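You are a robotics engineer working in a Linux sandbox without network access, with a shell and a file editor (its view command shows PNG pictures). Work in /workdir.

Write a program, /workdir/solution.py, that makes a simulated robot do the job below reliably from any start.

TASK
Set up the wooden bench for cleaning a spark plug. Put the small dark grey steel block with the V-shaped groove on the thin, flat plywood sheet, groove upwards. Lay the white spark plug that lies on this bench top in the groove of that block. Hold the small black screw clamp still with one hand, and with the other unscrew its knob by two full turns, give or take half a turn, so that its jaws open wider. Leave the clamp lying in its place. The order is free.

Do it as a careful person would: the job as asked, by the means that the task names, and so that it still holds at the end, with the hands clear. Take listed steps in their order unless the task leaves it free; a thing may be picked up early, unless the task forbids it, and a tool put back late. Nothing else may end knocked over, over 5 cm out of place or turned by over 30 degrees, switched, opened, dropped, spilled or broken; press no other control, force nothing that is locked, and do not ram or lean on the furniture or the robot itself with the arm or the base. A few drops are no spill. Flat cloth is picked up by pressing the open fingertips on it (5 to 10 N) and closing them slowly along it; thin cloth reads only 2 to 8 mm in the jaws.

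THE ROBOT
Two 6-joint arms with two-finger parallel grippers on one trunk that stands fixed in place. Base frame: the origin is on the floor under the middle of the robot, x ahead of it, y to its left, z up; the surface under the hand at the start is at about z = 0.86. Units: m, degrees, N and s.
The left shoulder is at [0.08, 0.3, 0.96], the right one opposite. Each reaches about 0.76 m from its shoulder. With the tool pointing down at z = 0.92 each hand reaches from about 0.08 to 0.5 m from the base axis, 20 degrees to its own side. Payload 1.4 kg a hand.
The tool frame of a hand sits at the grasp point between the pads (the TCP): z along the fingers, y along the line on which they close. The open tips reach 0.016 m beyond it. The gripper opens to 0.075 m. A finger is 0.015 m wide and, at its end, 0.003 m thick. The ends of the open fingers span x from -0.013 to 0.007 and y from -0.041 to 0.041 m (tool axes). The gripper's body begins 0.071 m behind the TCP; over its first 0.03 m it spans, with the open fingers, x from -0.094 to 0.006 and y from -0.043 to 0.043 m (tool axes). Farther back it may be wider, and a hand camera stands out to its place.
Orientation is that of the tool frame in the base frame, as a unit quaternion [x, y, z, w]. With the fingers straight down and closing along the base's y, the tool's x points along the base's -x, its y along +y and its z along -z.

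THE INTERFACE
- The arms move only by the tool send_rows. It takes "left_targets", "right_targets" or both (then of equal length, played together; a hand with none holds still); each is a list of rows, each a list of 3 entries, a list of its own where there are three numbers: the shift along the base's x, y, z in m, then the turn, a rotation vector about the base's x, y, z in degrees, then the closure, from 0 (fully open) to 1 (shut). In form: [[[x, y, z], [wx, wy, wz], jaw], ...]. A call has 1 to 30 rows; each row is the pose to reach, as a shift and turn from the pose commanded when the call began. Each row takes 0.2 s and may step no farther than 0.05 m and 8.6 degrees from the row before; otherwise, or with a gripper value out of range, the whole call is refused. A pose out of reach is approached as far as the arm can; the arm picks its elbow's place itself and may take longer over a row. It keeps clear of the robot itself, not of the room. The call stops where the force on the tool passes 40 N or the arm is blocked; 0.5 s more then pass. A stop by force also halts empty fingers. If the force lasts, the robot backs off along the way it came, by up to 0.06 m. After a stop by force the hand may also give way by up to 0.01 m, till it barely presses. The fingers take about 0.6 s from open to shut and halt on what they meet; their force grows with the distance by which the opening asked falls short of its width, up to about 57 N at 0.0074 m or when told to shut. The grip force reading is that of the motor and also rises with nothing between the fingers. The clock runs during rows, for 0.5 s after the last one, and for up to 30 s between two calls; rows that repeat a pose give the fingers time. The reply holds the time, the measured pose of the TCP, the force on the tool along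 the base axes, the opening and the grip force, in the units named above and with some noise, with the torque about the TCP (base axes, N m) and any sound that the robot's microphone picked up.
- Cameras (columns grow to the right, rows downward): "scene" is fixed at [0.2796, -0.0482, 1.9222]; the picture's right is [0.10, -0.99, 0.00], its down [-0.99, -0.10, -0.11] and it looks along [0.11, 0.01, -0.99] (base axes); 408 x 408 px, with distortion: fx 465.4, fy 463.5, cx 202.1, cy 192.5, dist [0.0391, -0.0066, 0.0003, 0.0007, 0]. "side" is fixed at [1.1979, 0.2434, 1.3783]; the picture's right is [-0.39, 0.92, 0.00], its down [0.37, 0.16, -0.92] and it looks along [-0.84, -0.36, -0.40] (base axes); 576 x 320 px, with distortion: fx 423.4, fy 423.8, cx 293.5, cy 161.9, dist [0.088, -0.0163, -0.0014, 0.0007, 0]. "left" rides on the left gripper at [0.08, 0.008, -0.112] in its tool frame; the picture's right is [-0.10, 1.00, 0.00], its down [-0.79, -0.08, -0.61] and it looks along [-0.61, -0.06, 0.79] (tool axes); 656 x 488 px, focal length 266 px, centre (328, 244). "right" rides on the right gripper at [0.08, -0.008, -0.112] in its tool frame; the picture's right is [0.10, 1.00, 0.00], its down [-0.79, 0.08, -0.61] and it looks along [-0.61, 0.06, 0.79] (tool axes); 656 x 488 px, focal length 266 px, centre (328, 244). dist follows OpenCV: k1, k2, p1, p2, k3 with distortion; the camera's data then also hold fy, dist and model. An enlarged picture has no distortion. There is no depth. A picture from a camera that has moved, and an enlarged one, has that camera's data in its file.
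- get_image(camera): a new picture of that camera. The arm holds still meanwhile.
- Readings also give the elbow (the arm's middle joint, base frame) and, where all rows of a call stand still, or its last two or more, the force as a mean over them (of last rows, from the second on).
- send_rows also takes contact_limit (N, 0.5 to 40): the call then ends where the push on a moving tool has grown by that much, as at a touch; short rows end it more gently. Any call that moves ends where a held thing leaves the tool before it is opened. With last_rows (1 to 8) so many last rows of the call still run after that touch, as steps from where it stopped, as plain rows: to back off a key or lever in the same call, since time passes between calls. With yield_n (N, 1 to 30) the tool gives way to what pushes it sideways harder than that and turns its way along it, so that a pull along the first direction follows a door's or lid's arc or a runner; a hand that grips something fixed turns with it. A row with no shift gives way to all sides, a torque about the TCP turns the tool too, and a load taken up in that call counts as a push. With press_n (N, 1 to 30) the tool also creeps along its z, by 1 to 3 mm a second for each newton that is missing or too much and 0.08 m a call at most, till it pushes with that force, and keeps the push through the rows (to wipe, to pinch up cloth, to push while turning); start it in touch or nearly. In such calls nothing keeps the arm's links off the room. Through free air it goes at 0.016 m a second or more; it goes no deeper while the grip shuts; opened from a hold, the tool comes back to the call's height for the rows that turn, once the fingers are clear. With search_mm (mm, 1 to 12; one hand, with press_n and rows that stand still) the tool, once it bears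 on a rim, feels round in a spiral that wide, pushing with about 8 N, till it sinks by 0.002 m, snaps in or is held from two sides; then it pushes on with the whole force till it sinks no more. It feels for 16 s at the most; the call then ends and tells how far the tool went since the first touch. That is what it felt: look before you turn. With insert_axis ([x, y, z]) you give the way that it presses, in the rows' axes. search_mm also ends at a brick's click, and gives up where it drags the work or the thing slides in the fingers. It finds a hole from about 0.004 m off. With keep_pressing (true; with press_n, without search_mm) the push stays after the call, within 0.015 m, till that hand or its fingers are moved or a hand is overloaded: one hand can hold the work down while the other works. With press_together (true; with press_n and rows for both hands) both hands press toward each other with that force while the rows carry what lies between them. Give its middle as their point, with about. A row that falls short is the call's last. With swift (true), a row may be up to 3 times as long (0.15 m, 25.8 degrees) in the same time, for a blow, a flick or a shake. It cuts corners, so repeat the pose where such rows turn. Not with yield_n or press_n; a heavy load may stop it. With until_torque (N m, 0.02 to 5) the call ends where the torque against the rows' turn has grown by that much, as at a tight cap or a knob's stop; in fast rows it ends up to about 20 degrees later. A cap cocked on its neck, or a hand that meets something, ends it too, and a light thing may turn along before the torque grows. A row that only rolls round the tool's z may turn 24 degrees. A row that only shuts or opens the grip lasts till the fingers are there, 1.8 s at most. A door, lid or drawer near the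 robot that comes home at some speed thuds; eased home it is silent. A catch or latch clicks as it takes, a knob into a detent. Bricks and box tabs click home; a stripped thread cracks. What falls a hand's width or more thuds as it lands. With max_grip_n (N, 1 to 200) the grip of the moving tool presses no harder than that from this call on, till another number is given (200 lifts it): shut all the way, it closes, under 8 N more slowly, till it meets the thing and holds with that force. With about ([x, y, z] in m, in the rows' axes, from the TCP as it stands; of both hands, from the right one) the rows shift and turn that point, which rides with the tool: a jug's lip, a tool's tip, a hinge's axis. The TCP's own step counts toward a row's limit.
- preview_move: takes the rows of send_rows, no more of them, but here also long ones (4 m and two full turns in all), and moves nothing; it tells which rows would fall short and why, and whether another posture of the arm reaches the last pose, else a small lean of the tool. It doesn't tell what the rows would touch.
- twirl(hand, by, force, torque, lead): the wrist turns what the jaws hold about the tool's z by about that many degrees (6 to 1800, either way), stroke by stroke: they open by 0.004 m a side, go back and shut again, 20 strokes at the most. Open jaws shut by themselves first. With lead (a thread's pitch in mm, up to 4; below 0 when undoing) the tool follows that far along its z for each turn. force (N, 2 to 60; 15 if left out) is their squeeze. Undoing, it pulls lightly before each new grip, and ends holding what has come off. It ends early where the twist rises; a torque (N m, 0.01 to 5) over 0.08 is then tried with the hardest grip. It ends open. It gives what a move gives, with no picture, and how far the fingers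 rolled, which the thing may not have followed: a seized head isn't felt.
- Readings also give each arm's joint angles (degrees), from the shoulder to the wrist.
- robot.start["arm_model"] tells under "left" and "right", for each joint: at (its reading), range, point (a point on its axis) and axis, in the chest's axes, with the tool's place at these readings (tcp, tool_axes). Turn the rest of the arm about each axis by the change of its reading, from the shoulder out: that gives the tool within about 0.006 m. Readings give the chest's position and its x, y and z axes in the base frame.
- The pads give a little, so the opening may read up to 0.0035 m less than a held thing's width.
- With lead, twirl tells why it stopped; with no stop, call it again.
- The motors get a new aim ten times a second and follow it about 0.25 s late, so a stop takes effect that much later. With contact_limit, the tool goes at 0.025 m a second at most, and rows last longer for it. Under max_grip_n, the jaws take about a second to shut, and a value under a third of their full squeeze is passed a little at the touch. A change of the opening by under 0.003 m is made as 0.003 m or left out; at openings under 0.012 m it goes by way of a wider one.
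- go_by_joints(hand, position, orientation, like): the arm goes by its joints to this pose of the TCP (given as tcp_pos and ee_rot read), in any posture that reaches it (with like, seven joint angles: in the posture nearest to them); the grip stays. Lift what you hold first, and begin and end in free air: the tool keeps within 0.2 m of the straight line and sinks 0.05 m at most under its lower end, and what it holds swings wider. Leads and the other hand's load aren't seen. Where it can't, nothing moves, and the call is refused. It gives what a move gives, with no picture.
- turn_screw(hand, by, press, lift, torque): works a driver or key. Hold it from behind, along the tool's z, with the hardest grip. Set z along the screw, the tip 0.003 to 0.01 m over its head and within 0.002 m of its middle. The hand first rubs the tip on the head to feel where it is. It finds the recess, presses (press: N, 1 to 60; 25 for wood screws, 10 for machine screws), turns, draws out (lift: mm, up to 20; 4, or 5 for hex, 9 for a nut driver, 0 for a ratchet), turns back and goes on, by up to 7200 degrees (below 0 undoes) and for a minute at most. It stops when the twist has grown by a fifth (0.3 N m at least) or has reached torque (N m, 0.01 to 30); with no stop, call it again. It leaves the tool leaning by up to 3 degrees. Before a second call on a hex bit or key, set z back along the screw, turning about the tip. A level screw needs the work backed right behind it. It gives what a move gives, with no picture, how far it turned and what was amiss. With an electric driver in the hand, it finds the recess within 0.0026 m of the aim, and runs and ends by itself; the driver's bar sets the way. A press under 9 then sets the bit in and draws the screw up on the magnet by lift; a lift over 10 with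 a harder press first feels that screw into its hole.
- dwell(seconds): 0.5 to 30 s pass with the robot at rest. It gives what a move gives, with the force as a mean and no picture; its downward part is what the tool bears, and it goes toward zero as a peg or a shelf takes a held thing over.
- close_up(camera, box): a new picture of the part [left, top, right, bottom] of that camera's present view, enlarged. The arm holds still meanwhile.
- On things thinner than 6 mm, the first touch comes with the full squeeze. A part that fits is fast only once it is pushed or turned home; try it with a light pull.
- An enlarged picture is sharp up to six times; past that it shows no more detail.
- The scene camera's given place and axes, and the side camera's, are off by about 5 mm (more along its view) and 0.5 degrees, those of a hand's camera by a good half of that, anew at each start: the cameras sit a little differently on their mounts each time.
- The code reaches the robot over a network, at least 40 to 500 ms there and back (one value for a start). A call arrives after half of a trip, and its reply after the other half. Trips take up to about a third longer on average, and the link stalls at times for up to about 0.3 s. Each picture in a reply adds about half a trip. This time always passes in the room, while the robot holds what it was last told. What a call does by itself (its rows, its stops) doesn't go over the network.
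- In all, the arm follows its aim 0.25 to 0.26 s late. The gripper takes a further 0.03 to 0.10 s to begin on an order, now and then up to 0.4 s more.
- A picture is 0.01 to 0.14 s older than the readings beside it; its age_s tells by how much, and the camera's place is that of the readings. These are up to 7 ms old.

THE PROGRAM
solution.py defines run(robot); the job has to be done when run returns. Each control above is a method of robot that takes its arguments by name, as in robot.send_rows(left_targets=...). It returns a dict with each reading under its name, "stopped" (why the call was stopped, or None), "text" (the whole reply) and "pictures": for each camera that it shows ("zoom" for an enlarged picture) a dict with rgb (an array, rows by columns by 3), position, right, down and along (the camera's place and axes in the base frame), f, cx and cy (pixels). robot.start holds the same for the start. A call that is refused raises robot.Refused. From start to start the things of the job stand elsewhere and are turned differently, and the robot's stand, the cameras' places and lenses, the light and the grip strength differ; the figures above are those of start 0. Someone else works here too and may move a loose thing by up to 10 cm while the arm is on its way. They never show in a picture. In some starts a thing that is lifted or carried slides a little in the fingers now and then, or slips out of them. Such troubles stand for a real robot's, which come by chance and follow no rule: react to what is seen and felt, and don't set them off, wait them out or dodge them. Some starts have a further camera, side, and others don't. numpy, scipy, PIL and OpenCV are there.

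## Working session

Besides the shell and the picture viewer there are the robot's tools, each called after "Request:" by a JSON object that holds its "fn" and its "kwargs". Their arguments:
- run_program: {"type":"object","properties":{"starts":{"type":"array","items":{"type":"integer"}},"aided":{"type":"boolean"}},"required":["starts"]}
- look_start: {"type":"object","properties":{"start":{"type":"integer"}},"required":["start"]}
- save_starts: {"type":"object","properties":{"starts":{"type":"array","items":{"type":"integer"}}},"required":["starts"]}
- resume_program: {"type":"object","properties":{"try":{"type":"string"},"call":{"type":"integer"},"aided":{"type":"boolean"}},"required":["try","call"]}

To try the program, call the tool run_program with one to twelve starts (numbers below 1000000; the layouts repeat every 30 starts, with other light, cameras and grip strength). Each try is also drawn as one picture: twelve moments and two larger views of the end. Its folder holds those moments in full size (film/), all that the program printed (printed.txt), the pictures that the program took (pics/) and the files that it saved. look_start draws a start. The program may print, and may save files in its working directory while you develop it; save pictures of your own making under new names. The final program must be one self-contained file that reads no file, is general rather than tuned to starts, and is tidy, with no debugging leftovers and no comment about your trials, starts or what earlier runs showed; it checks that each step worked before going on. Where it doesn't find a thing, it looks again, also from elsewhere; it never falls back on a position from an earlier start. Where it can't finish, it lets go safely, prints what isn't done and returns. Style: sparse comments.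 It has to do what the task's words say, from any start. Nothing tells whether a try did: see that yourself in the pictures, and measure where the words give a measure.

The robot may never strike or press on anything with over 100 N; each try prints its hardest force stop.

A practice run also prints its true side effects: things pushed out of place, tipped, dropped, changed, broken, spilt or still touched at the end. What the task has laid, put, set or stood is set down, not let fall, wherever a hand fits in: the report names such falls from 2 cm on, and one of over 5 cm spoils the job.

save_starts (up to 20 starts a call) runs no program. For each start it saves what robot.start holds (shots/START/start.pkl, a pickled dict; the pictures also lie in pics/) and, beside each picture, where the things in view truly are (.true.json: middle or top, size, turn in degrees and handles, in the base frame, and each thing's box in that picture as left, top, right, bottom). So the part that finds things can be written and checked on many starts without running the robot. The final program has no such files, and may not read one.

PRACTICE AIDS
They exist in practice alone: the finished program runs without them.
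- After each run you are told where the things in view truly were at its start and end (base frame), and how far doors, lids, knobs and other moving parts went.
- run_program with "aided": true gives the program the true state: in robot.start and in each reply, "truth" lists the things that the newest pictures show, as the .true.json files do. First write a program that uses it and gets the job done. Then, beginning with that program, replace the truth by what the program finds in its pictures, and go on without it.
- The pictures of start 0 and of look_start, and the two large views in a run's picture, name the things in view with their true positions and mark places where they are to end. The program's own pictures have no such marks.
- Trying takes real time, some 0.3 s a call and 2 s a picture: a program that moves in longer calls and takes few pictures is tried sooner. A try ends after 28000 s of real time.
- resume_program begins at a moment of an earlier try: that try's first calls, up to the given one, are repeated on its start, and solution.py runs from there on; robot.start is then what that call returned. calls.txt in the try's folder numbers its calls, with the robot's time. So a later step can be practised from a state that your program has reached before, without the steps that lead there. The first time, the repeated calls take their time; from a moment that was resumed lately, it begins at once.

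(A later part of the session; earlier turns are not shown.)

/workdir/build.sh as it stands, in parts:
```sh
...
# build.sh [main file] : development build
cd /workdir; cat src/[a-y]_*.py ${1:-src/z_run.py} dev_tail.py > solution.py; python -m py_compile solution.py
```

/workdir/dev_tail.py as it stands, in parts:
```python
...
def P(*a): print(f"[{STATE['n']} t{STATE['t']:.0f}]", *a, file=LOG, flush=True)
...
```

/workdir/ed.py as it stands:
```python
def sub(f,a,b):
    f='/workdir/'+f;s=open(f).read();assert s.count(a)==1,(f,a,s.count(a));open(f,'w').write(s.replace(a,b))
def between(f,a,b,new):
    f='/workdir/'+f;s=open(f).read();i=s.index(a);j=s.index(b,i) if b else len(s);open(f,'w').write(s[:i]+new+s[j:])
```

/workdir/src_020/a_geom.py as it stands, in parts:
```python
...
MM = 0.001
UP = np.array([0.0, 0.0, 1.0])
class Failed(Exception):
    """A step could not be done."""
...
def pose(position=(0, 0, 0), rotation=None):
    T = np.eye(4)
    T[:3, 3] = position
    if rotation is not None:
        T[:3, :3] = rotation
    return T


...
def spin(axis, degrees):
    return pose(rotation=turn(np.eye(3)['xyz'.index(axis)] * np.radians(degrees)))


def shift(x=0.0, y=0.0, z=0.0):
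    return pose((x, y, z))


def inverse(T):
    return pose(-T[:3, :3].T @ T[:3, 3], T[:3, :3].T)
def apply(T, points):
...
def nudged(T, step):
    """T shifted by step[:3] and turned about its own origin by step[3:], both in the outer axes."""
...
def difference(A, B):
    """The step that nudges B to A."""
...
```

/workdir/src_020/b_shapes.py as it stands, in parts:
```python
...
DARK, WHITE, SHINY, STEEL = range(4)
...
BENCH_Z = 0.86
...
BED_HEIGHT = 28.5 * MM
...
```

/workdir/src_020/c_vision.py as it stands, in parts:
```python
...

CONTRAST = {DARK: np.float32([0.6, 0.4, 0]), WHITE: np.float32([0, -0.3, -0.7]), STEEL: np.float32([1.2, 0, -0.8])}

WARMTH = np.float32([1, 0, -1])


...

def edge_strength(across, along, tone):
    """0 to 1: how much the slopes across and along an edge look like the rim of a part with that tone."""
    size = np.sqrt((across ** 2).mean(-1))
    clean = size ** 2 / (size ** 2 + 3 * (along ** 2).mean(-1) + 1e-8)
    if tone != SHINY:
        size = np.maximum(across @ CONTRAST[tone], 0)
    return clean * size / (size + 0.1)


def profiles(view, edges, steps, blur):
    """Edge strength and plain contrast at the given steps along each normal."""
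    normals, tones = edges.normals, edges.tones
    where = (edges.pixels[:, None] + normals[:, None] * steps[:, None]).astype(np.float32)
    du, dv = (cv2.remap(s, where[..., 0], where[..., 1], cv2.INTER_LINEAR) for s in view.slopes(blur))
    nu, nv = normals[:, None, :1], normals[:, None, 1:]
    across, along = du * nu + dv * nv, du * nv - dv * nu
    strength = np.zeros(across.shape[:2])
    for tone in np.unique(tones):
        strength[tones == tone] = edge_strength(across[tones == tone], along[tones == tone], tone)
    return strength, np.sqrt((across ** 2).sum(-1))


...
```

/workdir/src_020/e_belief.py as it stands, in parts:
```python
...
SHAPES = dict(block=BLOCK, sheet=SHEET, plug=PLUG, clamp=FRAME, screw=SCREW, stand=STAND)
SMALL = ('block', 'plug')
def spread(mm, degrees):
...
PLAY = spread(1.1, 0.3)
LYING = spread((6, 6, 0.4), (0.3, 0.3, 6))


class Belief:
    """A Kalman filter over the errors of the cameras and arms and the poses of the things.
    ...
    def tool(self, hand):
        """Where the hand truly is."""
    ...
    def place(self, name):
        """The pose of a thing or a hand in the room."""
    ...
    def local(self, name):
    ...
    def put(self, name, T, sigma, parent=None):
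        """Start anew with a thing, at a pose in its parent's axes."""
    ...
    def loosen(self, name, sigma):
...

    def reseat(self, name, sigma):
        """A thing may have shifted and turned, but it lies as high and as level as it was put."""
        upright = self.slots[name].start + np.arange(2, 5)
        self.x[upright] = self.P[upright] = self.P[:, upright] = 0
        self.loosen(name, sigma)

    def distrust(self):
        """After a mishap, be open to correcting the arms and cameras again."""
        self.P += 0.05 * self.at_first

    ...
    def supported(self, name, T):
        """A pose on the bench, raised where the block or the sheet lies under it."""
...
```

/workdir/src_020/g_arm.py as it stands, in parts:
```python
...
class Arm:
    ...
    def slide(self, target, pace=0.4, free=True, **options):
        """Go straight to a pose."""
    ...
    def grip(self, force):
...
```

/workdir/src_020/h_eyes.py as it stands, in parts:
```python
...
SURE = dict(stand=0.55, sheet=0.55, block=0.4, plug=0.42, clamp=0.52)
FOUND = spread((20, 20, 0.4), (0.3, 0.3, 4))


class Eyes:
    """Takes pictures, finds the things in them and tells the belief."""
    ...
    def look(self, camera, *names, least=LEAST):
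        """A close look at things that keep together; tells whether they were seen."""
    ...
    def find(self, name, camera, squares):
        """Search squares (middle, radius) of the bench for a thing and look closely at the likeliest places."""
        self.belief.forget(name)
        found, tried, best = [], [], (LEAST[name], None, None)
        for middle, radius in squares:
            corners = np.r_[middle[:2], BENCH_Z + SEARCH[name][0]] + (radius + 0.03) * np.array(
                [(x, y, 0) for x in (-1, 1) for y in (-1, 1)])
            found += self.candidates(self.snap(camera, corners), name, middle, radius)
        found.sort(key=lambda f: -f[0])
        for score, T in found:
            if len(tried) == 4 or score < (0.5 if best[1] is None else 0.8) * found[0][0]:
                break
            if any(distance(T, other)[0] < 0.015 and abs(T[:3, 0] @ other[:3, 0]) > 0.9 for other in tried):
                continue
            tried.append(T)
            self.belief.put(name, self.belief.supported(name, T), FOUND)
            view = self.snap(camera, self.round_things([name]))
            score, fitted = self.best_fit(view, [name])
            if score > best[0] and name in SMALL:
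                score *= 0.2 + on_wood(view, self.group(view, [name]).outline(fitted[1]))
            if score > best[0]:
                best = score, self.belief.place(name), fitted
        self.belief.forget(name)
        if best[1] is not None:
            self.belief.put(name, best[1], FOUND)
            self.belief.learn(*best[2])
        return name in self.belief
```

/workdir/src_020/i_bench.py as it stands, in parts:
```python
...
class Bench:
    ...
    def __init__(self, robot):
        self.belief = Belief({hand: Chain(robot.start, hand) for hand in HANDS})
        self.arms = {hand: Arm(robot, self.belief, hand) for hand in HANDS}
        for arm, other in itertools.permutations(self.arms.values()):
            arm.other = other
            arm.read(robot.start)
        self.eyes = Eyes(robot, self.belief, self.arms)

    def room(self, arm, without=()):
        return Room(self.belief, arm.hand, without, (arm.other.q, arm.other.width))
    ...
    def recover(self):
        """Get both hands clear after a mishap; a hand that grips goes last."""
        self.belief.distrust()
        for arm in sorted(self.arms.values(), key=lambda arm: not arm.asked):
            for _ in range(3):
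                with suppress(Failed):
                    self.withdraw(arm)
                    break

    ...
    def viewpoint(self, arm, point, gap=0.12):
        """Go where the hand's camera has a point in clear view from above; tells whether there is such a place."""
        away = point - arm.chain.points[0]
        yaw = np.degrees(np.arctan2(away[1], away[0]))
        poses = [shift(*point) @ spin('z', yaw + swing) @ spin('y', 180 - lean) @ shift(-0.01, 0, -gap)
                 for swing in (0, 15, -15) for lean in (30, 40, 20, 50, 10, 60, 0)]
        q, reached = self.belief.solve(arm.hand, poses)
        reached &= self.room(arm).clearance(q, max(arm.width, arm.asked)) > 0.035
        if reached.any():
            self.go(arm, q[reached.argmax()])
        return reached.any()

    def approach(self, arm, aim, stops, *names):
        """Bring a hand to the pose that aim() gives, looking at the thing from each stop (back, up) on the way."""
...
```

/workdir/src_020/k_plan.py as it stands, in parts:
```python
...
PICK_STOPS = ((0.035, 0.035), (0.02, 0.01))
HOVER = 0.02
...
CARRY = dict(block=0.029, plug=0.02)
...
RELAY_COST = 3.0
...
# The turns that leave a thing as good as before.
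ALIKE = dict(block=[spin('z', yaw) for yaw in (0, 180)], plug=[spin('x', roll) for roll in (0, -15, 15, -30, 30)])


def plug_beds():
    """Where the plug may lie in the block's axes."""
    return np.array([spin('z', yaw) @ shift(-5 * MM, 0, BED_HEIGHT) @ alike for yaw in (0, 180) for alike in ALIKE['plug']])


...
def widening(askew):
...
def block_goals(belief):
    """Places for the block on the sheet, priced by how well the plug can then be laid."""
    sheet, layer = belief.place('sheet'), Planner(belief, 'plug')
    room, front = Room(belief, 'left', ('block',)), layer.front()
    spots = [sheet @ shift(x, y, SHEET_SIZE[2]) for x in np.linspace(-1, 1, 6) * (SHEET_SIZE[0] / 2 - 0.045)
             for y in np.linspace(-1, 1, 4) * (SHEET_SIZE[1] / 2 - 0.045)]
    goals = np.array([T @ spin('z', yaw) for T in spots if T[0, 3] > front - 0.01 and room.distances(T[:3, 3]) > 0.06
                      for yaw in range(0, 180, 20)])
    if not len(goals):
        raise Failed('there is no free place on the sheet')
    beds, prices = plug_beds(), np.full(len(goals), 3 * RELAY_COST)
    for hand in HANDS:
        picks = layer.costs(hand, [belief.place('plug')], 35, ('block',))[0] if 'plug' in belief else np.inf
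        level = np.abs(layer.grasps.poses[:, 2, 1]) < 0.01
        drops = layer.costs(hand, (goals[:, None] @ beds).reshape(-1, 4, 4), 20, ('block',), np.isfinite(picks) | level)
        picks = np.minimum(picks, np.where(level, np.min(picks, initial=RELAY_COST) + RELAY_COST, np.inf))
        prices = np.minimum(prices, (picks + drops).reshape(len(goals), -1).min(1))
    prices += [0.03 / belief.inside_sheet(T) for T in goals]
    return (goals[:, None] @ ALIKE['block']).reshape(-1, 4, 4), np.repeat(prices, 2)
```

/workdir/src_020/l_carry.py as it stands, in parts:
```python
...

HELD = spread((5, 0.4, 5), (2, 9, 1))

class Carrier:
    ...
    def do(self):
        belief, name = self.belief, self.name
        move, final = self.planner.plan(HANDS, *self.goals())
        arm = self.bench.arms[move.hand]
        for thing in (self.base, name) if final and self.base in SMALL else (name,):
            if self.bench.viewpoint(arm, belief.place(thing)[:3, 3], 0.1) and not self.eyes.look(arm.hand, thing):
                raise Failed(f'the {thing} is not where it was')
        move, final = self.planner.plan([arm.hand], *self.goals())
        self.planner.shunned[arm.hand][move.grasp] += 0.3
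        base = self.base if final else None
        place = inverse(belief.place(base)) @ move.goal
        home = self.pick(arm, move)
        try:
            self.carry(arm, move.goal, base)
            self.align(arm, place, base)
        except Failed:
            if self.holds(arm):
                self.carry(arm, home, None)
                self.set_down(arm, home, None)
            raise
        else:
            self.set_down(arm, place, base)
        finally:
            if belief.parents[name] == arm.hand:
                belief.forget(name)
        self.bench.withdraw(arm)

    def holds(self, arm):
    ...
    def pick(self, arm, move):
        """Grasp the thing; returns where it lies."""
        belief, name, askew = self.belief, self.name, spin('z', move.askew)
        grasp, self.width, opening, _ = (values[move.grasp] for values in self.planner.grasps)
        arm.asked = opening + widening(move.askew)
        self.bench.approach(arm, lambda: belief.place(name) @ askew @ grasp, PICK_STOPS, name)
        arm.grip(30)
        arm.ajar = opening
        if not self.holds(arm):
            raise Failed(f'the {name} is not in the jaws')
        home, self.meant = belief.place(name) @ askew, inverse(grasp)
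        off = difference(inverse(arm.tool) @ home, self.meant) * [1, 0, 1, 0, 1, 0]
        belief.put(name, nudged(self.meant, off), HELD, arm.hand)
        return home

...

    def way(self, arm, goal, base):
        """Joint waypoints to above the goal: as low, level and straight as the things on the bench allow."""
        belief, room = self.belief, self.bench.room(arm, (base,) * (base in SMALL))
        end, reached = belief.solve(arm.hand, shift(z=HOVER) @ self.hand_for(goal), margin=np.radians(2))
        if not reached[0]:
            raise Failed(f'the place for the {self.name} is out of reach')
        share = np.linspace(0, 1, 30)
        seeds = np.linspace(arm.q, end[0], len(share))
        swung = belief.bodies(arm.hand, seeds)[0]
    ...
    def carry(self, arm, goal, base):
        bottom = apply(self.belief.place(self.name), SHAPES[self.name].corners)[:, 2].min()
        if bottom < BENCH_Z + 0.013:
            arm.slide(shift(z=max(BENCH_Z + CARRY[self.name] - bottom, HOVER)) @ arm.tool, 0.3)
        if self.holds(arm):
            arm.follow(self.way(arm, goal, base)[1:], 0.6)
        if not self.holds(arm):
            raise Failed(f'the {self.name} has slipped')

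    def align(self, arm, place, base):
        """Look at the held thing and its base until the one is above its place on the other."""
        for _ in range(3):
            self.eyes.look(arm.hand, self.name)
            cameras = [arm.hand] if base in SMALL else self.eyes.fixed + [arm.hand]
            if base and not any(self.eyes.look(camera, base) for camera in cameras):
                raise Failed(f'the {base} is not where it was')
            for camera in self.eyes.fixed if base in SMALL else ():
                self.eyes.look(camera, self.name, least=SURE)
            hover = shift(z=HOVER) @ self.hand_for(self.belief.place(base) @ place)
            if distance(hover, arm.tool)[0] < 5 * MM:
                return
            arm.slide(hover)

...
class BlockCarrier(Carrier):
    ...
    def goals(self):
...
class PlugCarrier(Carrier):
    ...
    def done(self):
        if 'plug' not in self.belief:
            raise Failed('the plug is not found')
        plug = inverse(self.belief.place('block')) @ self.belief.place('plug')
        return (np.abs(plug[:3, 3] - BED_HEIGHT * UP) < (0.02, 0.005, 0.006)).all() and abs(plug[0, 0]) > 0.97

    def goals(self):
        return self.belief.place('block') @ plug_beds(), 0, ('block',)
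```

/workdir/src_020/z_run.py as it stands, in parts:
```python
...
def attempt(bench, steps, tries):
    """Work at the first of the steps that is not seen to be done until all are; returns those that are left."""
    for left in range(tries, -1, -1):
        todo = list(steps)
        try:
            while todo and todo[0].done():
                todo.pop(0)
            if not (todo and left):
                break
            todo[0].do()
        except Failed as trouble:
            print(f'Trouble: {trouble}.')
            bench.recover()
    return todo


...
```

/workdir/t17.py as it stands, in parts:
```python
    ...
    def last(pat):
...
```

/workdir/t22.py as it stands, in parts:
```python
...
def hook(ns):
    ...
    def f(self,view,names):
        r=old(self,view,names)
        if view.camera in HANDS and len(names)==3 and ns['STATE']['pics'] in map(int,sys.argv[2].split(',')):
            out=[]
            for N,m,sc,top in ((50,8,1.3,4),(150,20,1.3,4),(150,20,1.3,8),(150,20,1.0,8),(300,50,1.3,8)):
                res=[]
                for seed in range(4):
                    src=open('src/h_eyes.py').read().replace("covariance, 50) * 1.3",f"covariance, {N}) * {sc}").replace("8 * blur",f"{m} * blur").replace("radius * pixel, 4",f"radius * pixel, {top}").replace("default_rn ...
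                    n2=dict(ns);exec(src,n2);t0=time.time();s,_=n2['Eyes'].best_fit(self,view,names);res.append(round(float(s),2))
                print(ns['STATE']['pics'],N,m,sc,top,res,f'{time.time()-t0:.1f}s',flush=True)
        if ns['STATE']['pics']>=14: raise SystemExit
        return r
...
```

View /workdir/v/a.png

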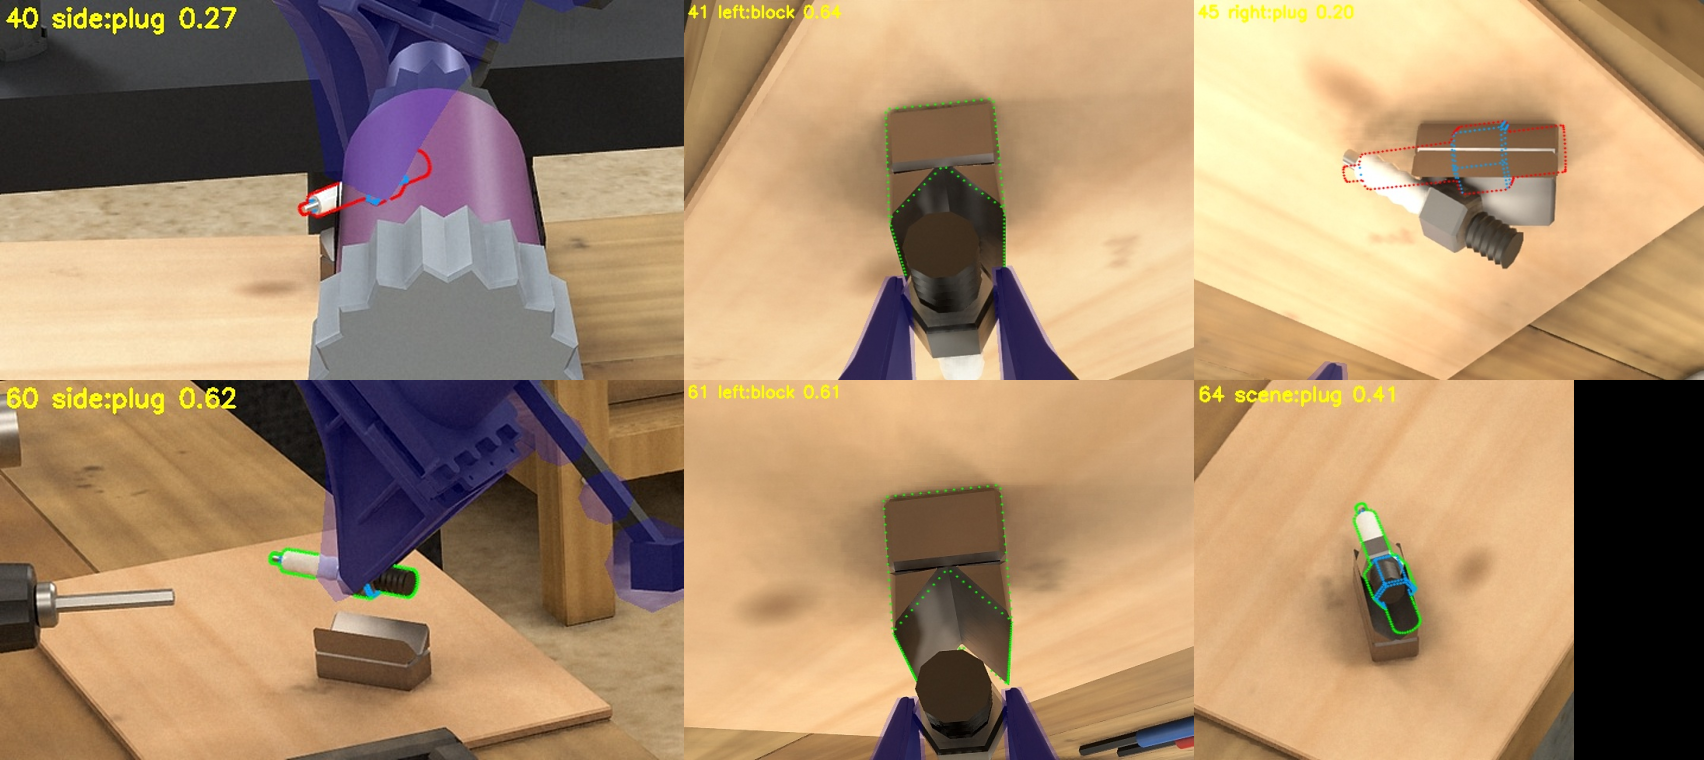

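```bash
cd /workdir; cat > /tmp/e1.py <<'EOF'
import sys; sys.path.insert(0,'/workdir')
from ed import *
# scoring
sub('src/c_vision.py', '''STEEL: np.float32([1.2, 0, -0.8])}

WARMTH''', '''STEEL: np.float32([1.2, 0, -0.8])}
# How much an edge counts even if it lacks the contrast that its tone has against wood.
LENIENCE = {DARK: 0.3, WHITE: 0.3, STEEL: 0.9}
WARMTH''')
sub('src/c_vision.py', 'def edge_strength(across, along, tone):', 'def edge_strength(across, along, tone, lenient=False):')
sub('src/c_vision.py', 'size = np.maximum(across @ CONTRAST[tone], 0)', 'size = np.maximum(across @ CONTRAST[tone], lenient * LENIENCE[tone] * size)')
sub('src/c_vision.py', 'edge_strength(across[tones == tone], along[tones == tone], tone)', 'edge_strength(across[tones == tone], along[tones == tone], tone, True)')
# belief
between('src/e_belief.py', '    def reseat(self', '    def distrust', '''    def loosen_along(self, name, step):
        slot = self.slots[name]
        self.P[slot, slot] += np.outer(step, step)

    def reseat(self, name, sigma):
        """A thing may have shifted and turned, but it lies as high and as level as it was put."""
        upright = self.slots[name].start + np.arange(2, 5)
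        self.x[upright] = self.P[upright] = self.P[:, upright] = 0
        self.loosen(name, sigma)
        if self.on_block(name):
            self.loosen_along(name, np.r_[0, 0, 0, TIPPING * self.place(name)[:3, 1]])

    def lay(self, name, T):
        self.put(name, T, np.zeros(6))
        self.reseat(name, FOUND)

    def on_block(self, name):
        return name == 'plug' and self.place(name)[2, 3] > BENCH_Z + 0.022

''')
sub('src/e_belief.py', '''LYING = spread((6, 6, 0.4), (0.3, 0.3, 6))
''', '''LYING = spread((6, 6, 0.4), (0.3, 0.3, 6))
FOUND = spread((20, 20, 0.4), (0.3, 0.3, 4))
TIPPING = np.radians(12)
''')
sub('src/h_eyes.py', 'FOUND = spread((20, 20, 0.4), (0.3, 0.3, 4))\n', '')
sub('src/h_eyes.py', 'self.belief.put(name, self.belief.supported(name, T), FOUND)', 'self.belief.lay(name, self.belief.supported(name, T))')
sub('src/h_eyes.py', 'self.belief.put(name, best[1], FOUND)', 'self.belief.lay(name, best[1])')
# viewpoints
sub('src/i_bench.py', '''        self.eyes = Eyes(robot, self.belief, self.arms)
''', '''        self.eyes = Eyes(robot, self.belief, self.arms)
        self.swings = [0, 20, -20]
''')
sub('src/i_bench.py', '''a hand that grips goes last."""
        self.belief.distrust()
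''', '''a hand that grips goes last. Look from elsewhere next time."""
        self.belief.distrust()
        self.swings.append(self.swings.pop(0))
''')
sub('src/i_bench.py', 'for swing in (0, 15, -15) for lean', 'for swing in self.swings for lean')
# plan
sub('src/k_plan.py', '''def plug_beds():
    """Where the plug may lie in the block's axes."""
    return np.array([spin('z', yaw) @ shift(-5 * MM, 0, BED_HEIGHT) @ alike for yaw in (0, 180) for alike in ALIKE['plug']])
''', '''# Where the plug may lie in the block's axes: far enough back that the groove would catch its white end.
BED = shift(-10 * MM, 0, BED_HEIGHT)
BEDS = np.array([spin('z', yaw) @ BED @ alike for yaw in (0, 180) for alike in ALIKE['plug']])
''')
sub('src/k_plan.py', '''for roll in (0, -15, 15, -30, 30)])


# Where''', '''for roll in (0, -15, 15, -30, 30)])
# Where''')
sub('src/k_plan.py', 'beds, prices = plug_beds(), np.full(len(goals), 3 * RELAY_COST)', 'prices = np.full(len(goals), 3 * RELAY_COST)')
sub('src/k_plan.py', '(goals[:, None] @ beds)', '(goals[:, None] @ BEDS)')
# carry
sub('src/l_carry.py', 'HELD = spread((5, 0.4, 5), (2, 9, 1))', 'HELD = spread((1.2, 0.4, 1.2), (1.5, 1.5, 1))\nSLIDING = 5 * MM')
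sub('src/l_carry.py', '[move.grasp] += 0.3', '[move.grasp] += 0.6')
sub('src/l_carry.py', '''        try:
            self.carry(arm, move.goal, base)
''', '''        try:
            self.lift(arm)
            self.carry(arm, move.goal, base)
''')
between('src/l_carry.py', '        arm.asked = opening + widening', '    def way(self', '''        # In the groove, the fingertips have to close above the block's rims.
        grasp = shift(z=3 * MM * belief.on_block(name)) @ grasp
        arm.asked = opening + widening(move.askew)
        self.bench.approach(arm, lambda: belief.place(name) @ askew @ grasp, PICK_STOPS, name)
        arm.grip(30)
        arm.ajar = opening
        if not self.holds(arm):
            raise Failed(f'the {name} is not in the jaws')
        home, self.meant = belief.place(name) @ askew, inverse(grasp)
        off = difference(inverse(arm.tool) @ home, self.meant) * [1, 0, 1, 0, 0, 0]
        belief.put(name, nudged(self.meant, off), HELD, arm.hand)
        belief.loosen_along(name, np.r_[SLIDING * arm.tool[2, :3] * [1, 0, 1], 0, 0, 0])
        return home

    def hand_for(self, T):
        """The hand's pose that has the held thing at T. It may slide in the jaws, but they keep it from turning."""
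        return T @ inverse(pose(self.belief.local(self.name)[:3, 3], self.meant[:3, :3]))

    def lift(self, arm):
        bottom = apply(self.belief.place(self.name), SHAPES[self.name].corners)[:, 2].min()
        arm.slide(shift(z=max(BENCH_Z + CARRY[self.name] - bottom, HOVER)) @ arm.tool, 0.3)

''')
sub('src/l_carry.py', '''        bottom = apply(self.belief.place(self.name), SHAPES[self.name].corners)[:, 2].min()
        if bottom < BENCH_Z + 0.013:
            arm.slide(shift(z=max(BENCH_Z + CARRY[self.name] - bottom, HOVER)) @ arm.tool, 0.3)
        if self.holds''', '''        if self.holds''')
sub('src/l_carry.py', '''            for camera in self.eyes.fixed if base in SMALL else ():
                self.eyes.look(camera, self.name, least=SURE)
''', '')
sub('src/l_carry.py', '''        plug = inverse(self.belief.place('block')) @ self.belief.place('plug')
        return (np.abs(plug[:3, 3] - BED_HEIGHT * UP) < (0.02, 0.005, 0.006)).all() and abs(plug[0, 0]) > 0.97
''', '''        plug = inverse(self.belief.place('block')) @ self.belief.place('plug')
        off = plug[:3, 3] * [np.sign(plug[0, 0]), 1, 1] - BED[:3, 3]
        return (np.abs(off) < (0.013, 0.005, 0.006)).all() and abs(plug[1, 0]) < 0.25
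''')
sub('src/l_carry.py', "@ plug_beds(), 0", "@ BEDS, 0")
sub('src/z_run.py', 'except Failed as trouble:', 'except (Failed, np.linalg.LinAlgError) as trouble:')
EOF
python /tmp/e1.py && ./build.sh && grep -n "plug_beds" *.py src/* | grep -v solution; cat t11.py; cat cs.py; ls cases | wc -l
```

```text
t11.py:10:                g=block_goals(B) if name=='block' else (B.place('block')@plug_beds(),0,('block',))
t12.py:14:                g=block_goals(B) if name=='block' else (B.place('block')@plug_beds(),0,('block',))
exec(open('dev.py').read())
def att(T): return f"lean{np.degrees(np.arccos(-T[2,2])):.0f} sl{np.degrees(np.arcsin(abs(T[2,1]))):.0f}"
for s in map(int,sys.argv[1:]) if len(sys.argv)>1 else range(30):
    st,P,B=true_belief(s);out=f'{s}:';t0=time.time()
    if s==0: c=B.chains['left'];print(c.points,apply(inverse(c.tool),c.points[3:]),np.degrees([c.low,c.high]))
    try:
        for name in SMALL:
            for k in range(3):
                pl=Planner(B,name)
                g=block_goals(B) if name=='block' else (B.place('block')@plug_beds(),0,('block',))
                m,fin=pl.plan(HANDS,*g);G=pl.grasps.poses[m.grasp]
                out+=f" | {name} {m.hand[0]} c{m.cost:.1f} w{pl.grasps.widths[m.grasp]*1000:.0f} {att(B.place(name)@G)} -> {att(m.goal@G)}{'' if fin else ' REST'}"
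                T=m.goal.copy()
                if name=='plug': T=shift(*T[:3,3])@spin('z',heading(T))
                B.put(name,T,LYING)
                if fin:break
    except Failed as e: out+=' FAILED '+str(e)
    print(out,f'{time.time()-t0:.1f}s',flush=True)
exec(open('dev.py').read())
import copy
def cases(pat='*'):
    for f in sorted(glob.glob(f'cases/{pat}.pkl')):
        st,out=pickle.load(open(f,'rb'));chains={h:Chain(st,h) for h in HANDS}
        for c in out:
            c['run']=f[6:-4].replace('start','');c['chains']=chains;yield c
def build(c):
    B=Belief(c['chains'])
    for k,v in c['belief'].items(): setattr(B,k,copy.deepcopy(v))
    T=c['pose'];v=View(dict(rgb=cv2.imdecode(c['jpg'],1),f=c['f'],cx=c['centre'][0],cy=c['centre'][1],position=T[:3,3],right=T[:3,0],down=T[:3,1],along=T[:3,2]),c['camera'])
    v.covered=np.unpackbits(c['covered'])[:v.covered.size].reshape(v.covered.shape)
    E=Eyes.__new__(Eyes);E.belief=B
    return E,v
23
```

```bash
cd /workdir; sed -i 's/plug_beds()/BEDS/' t11.py t12.py t2*.py; timeout 550 python t11.py 2>&1 | tail -30 | cut -c1-200 | grep -c FAILED
```

```text
0
```

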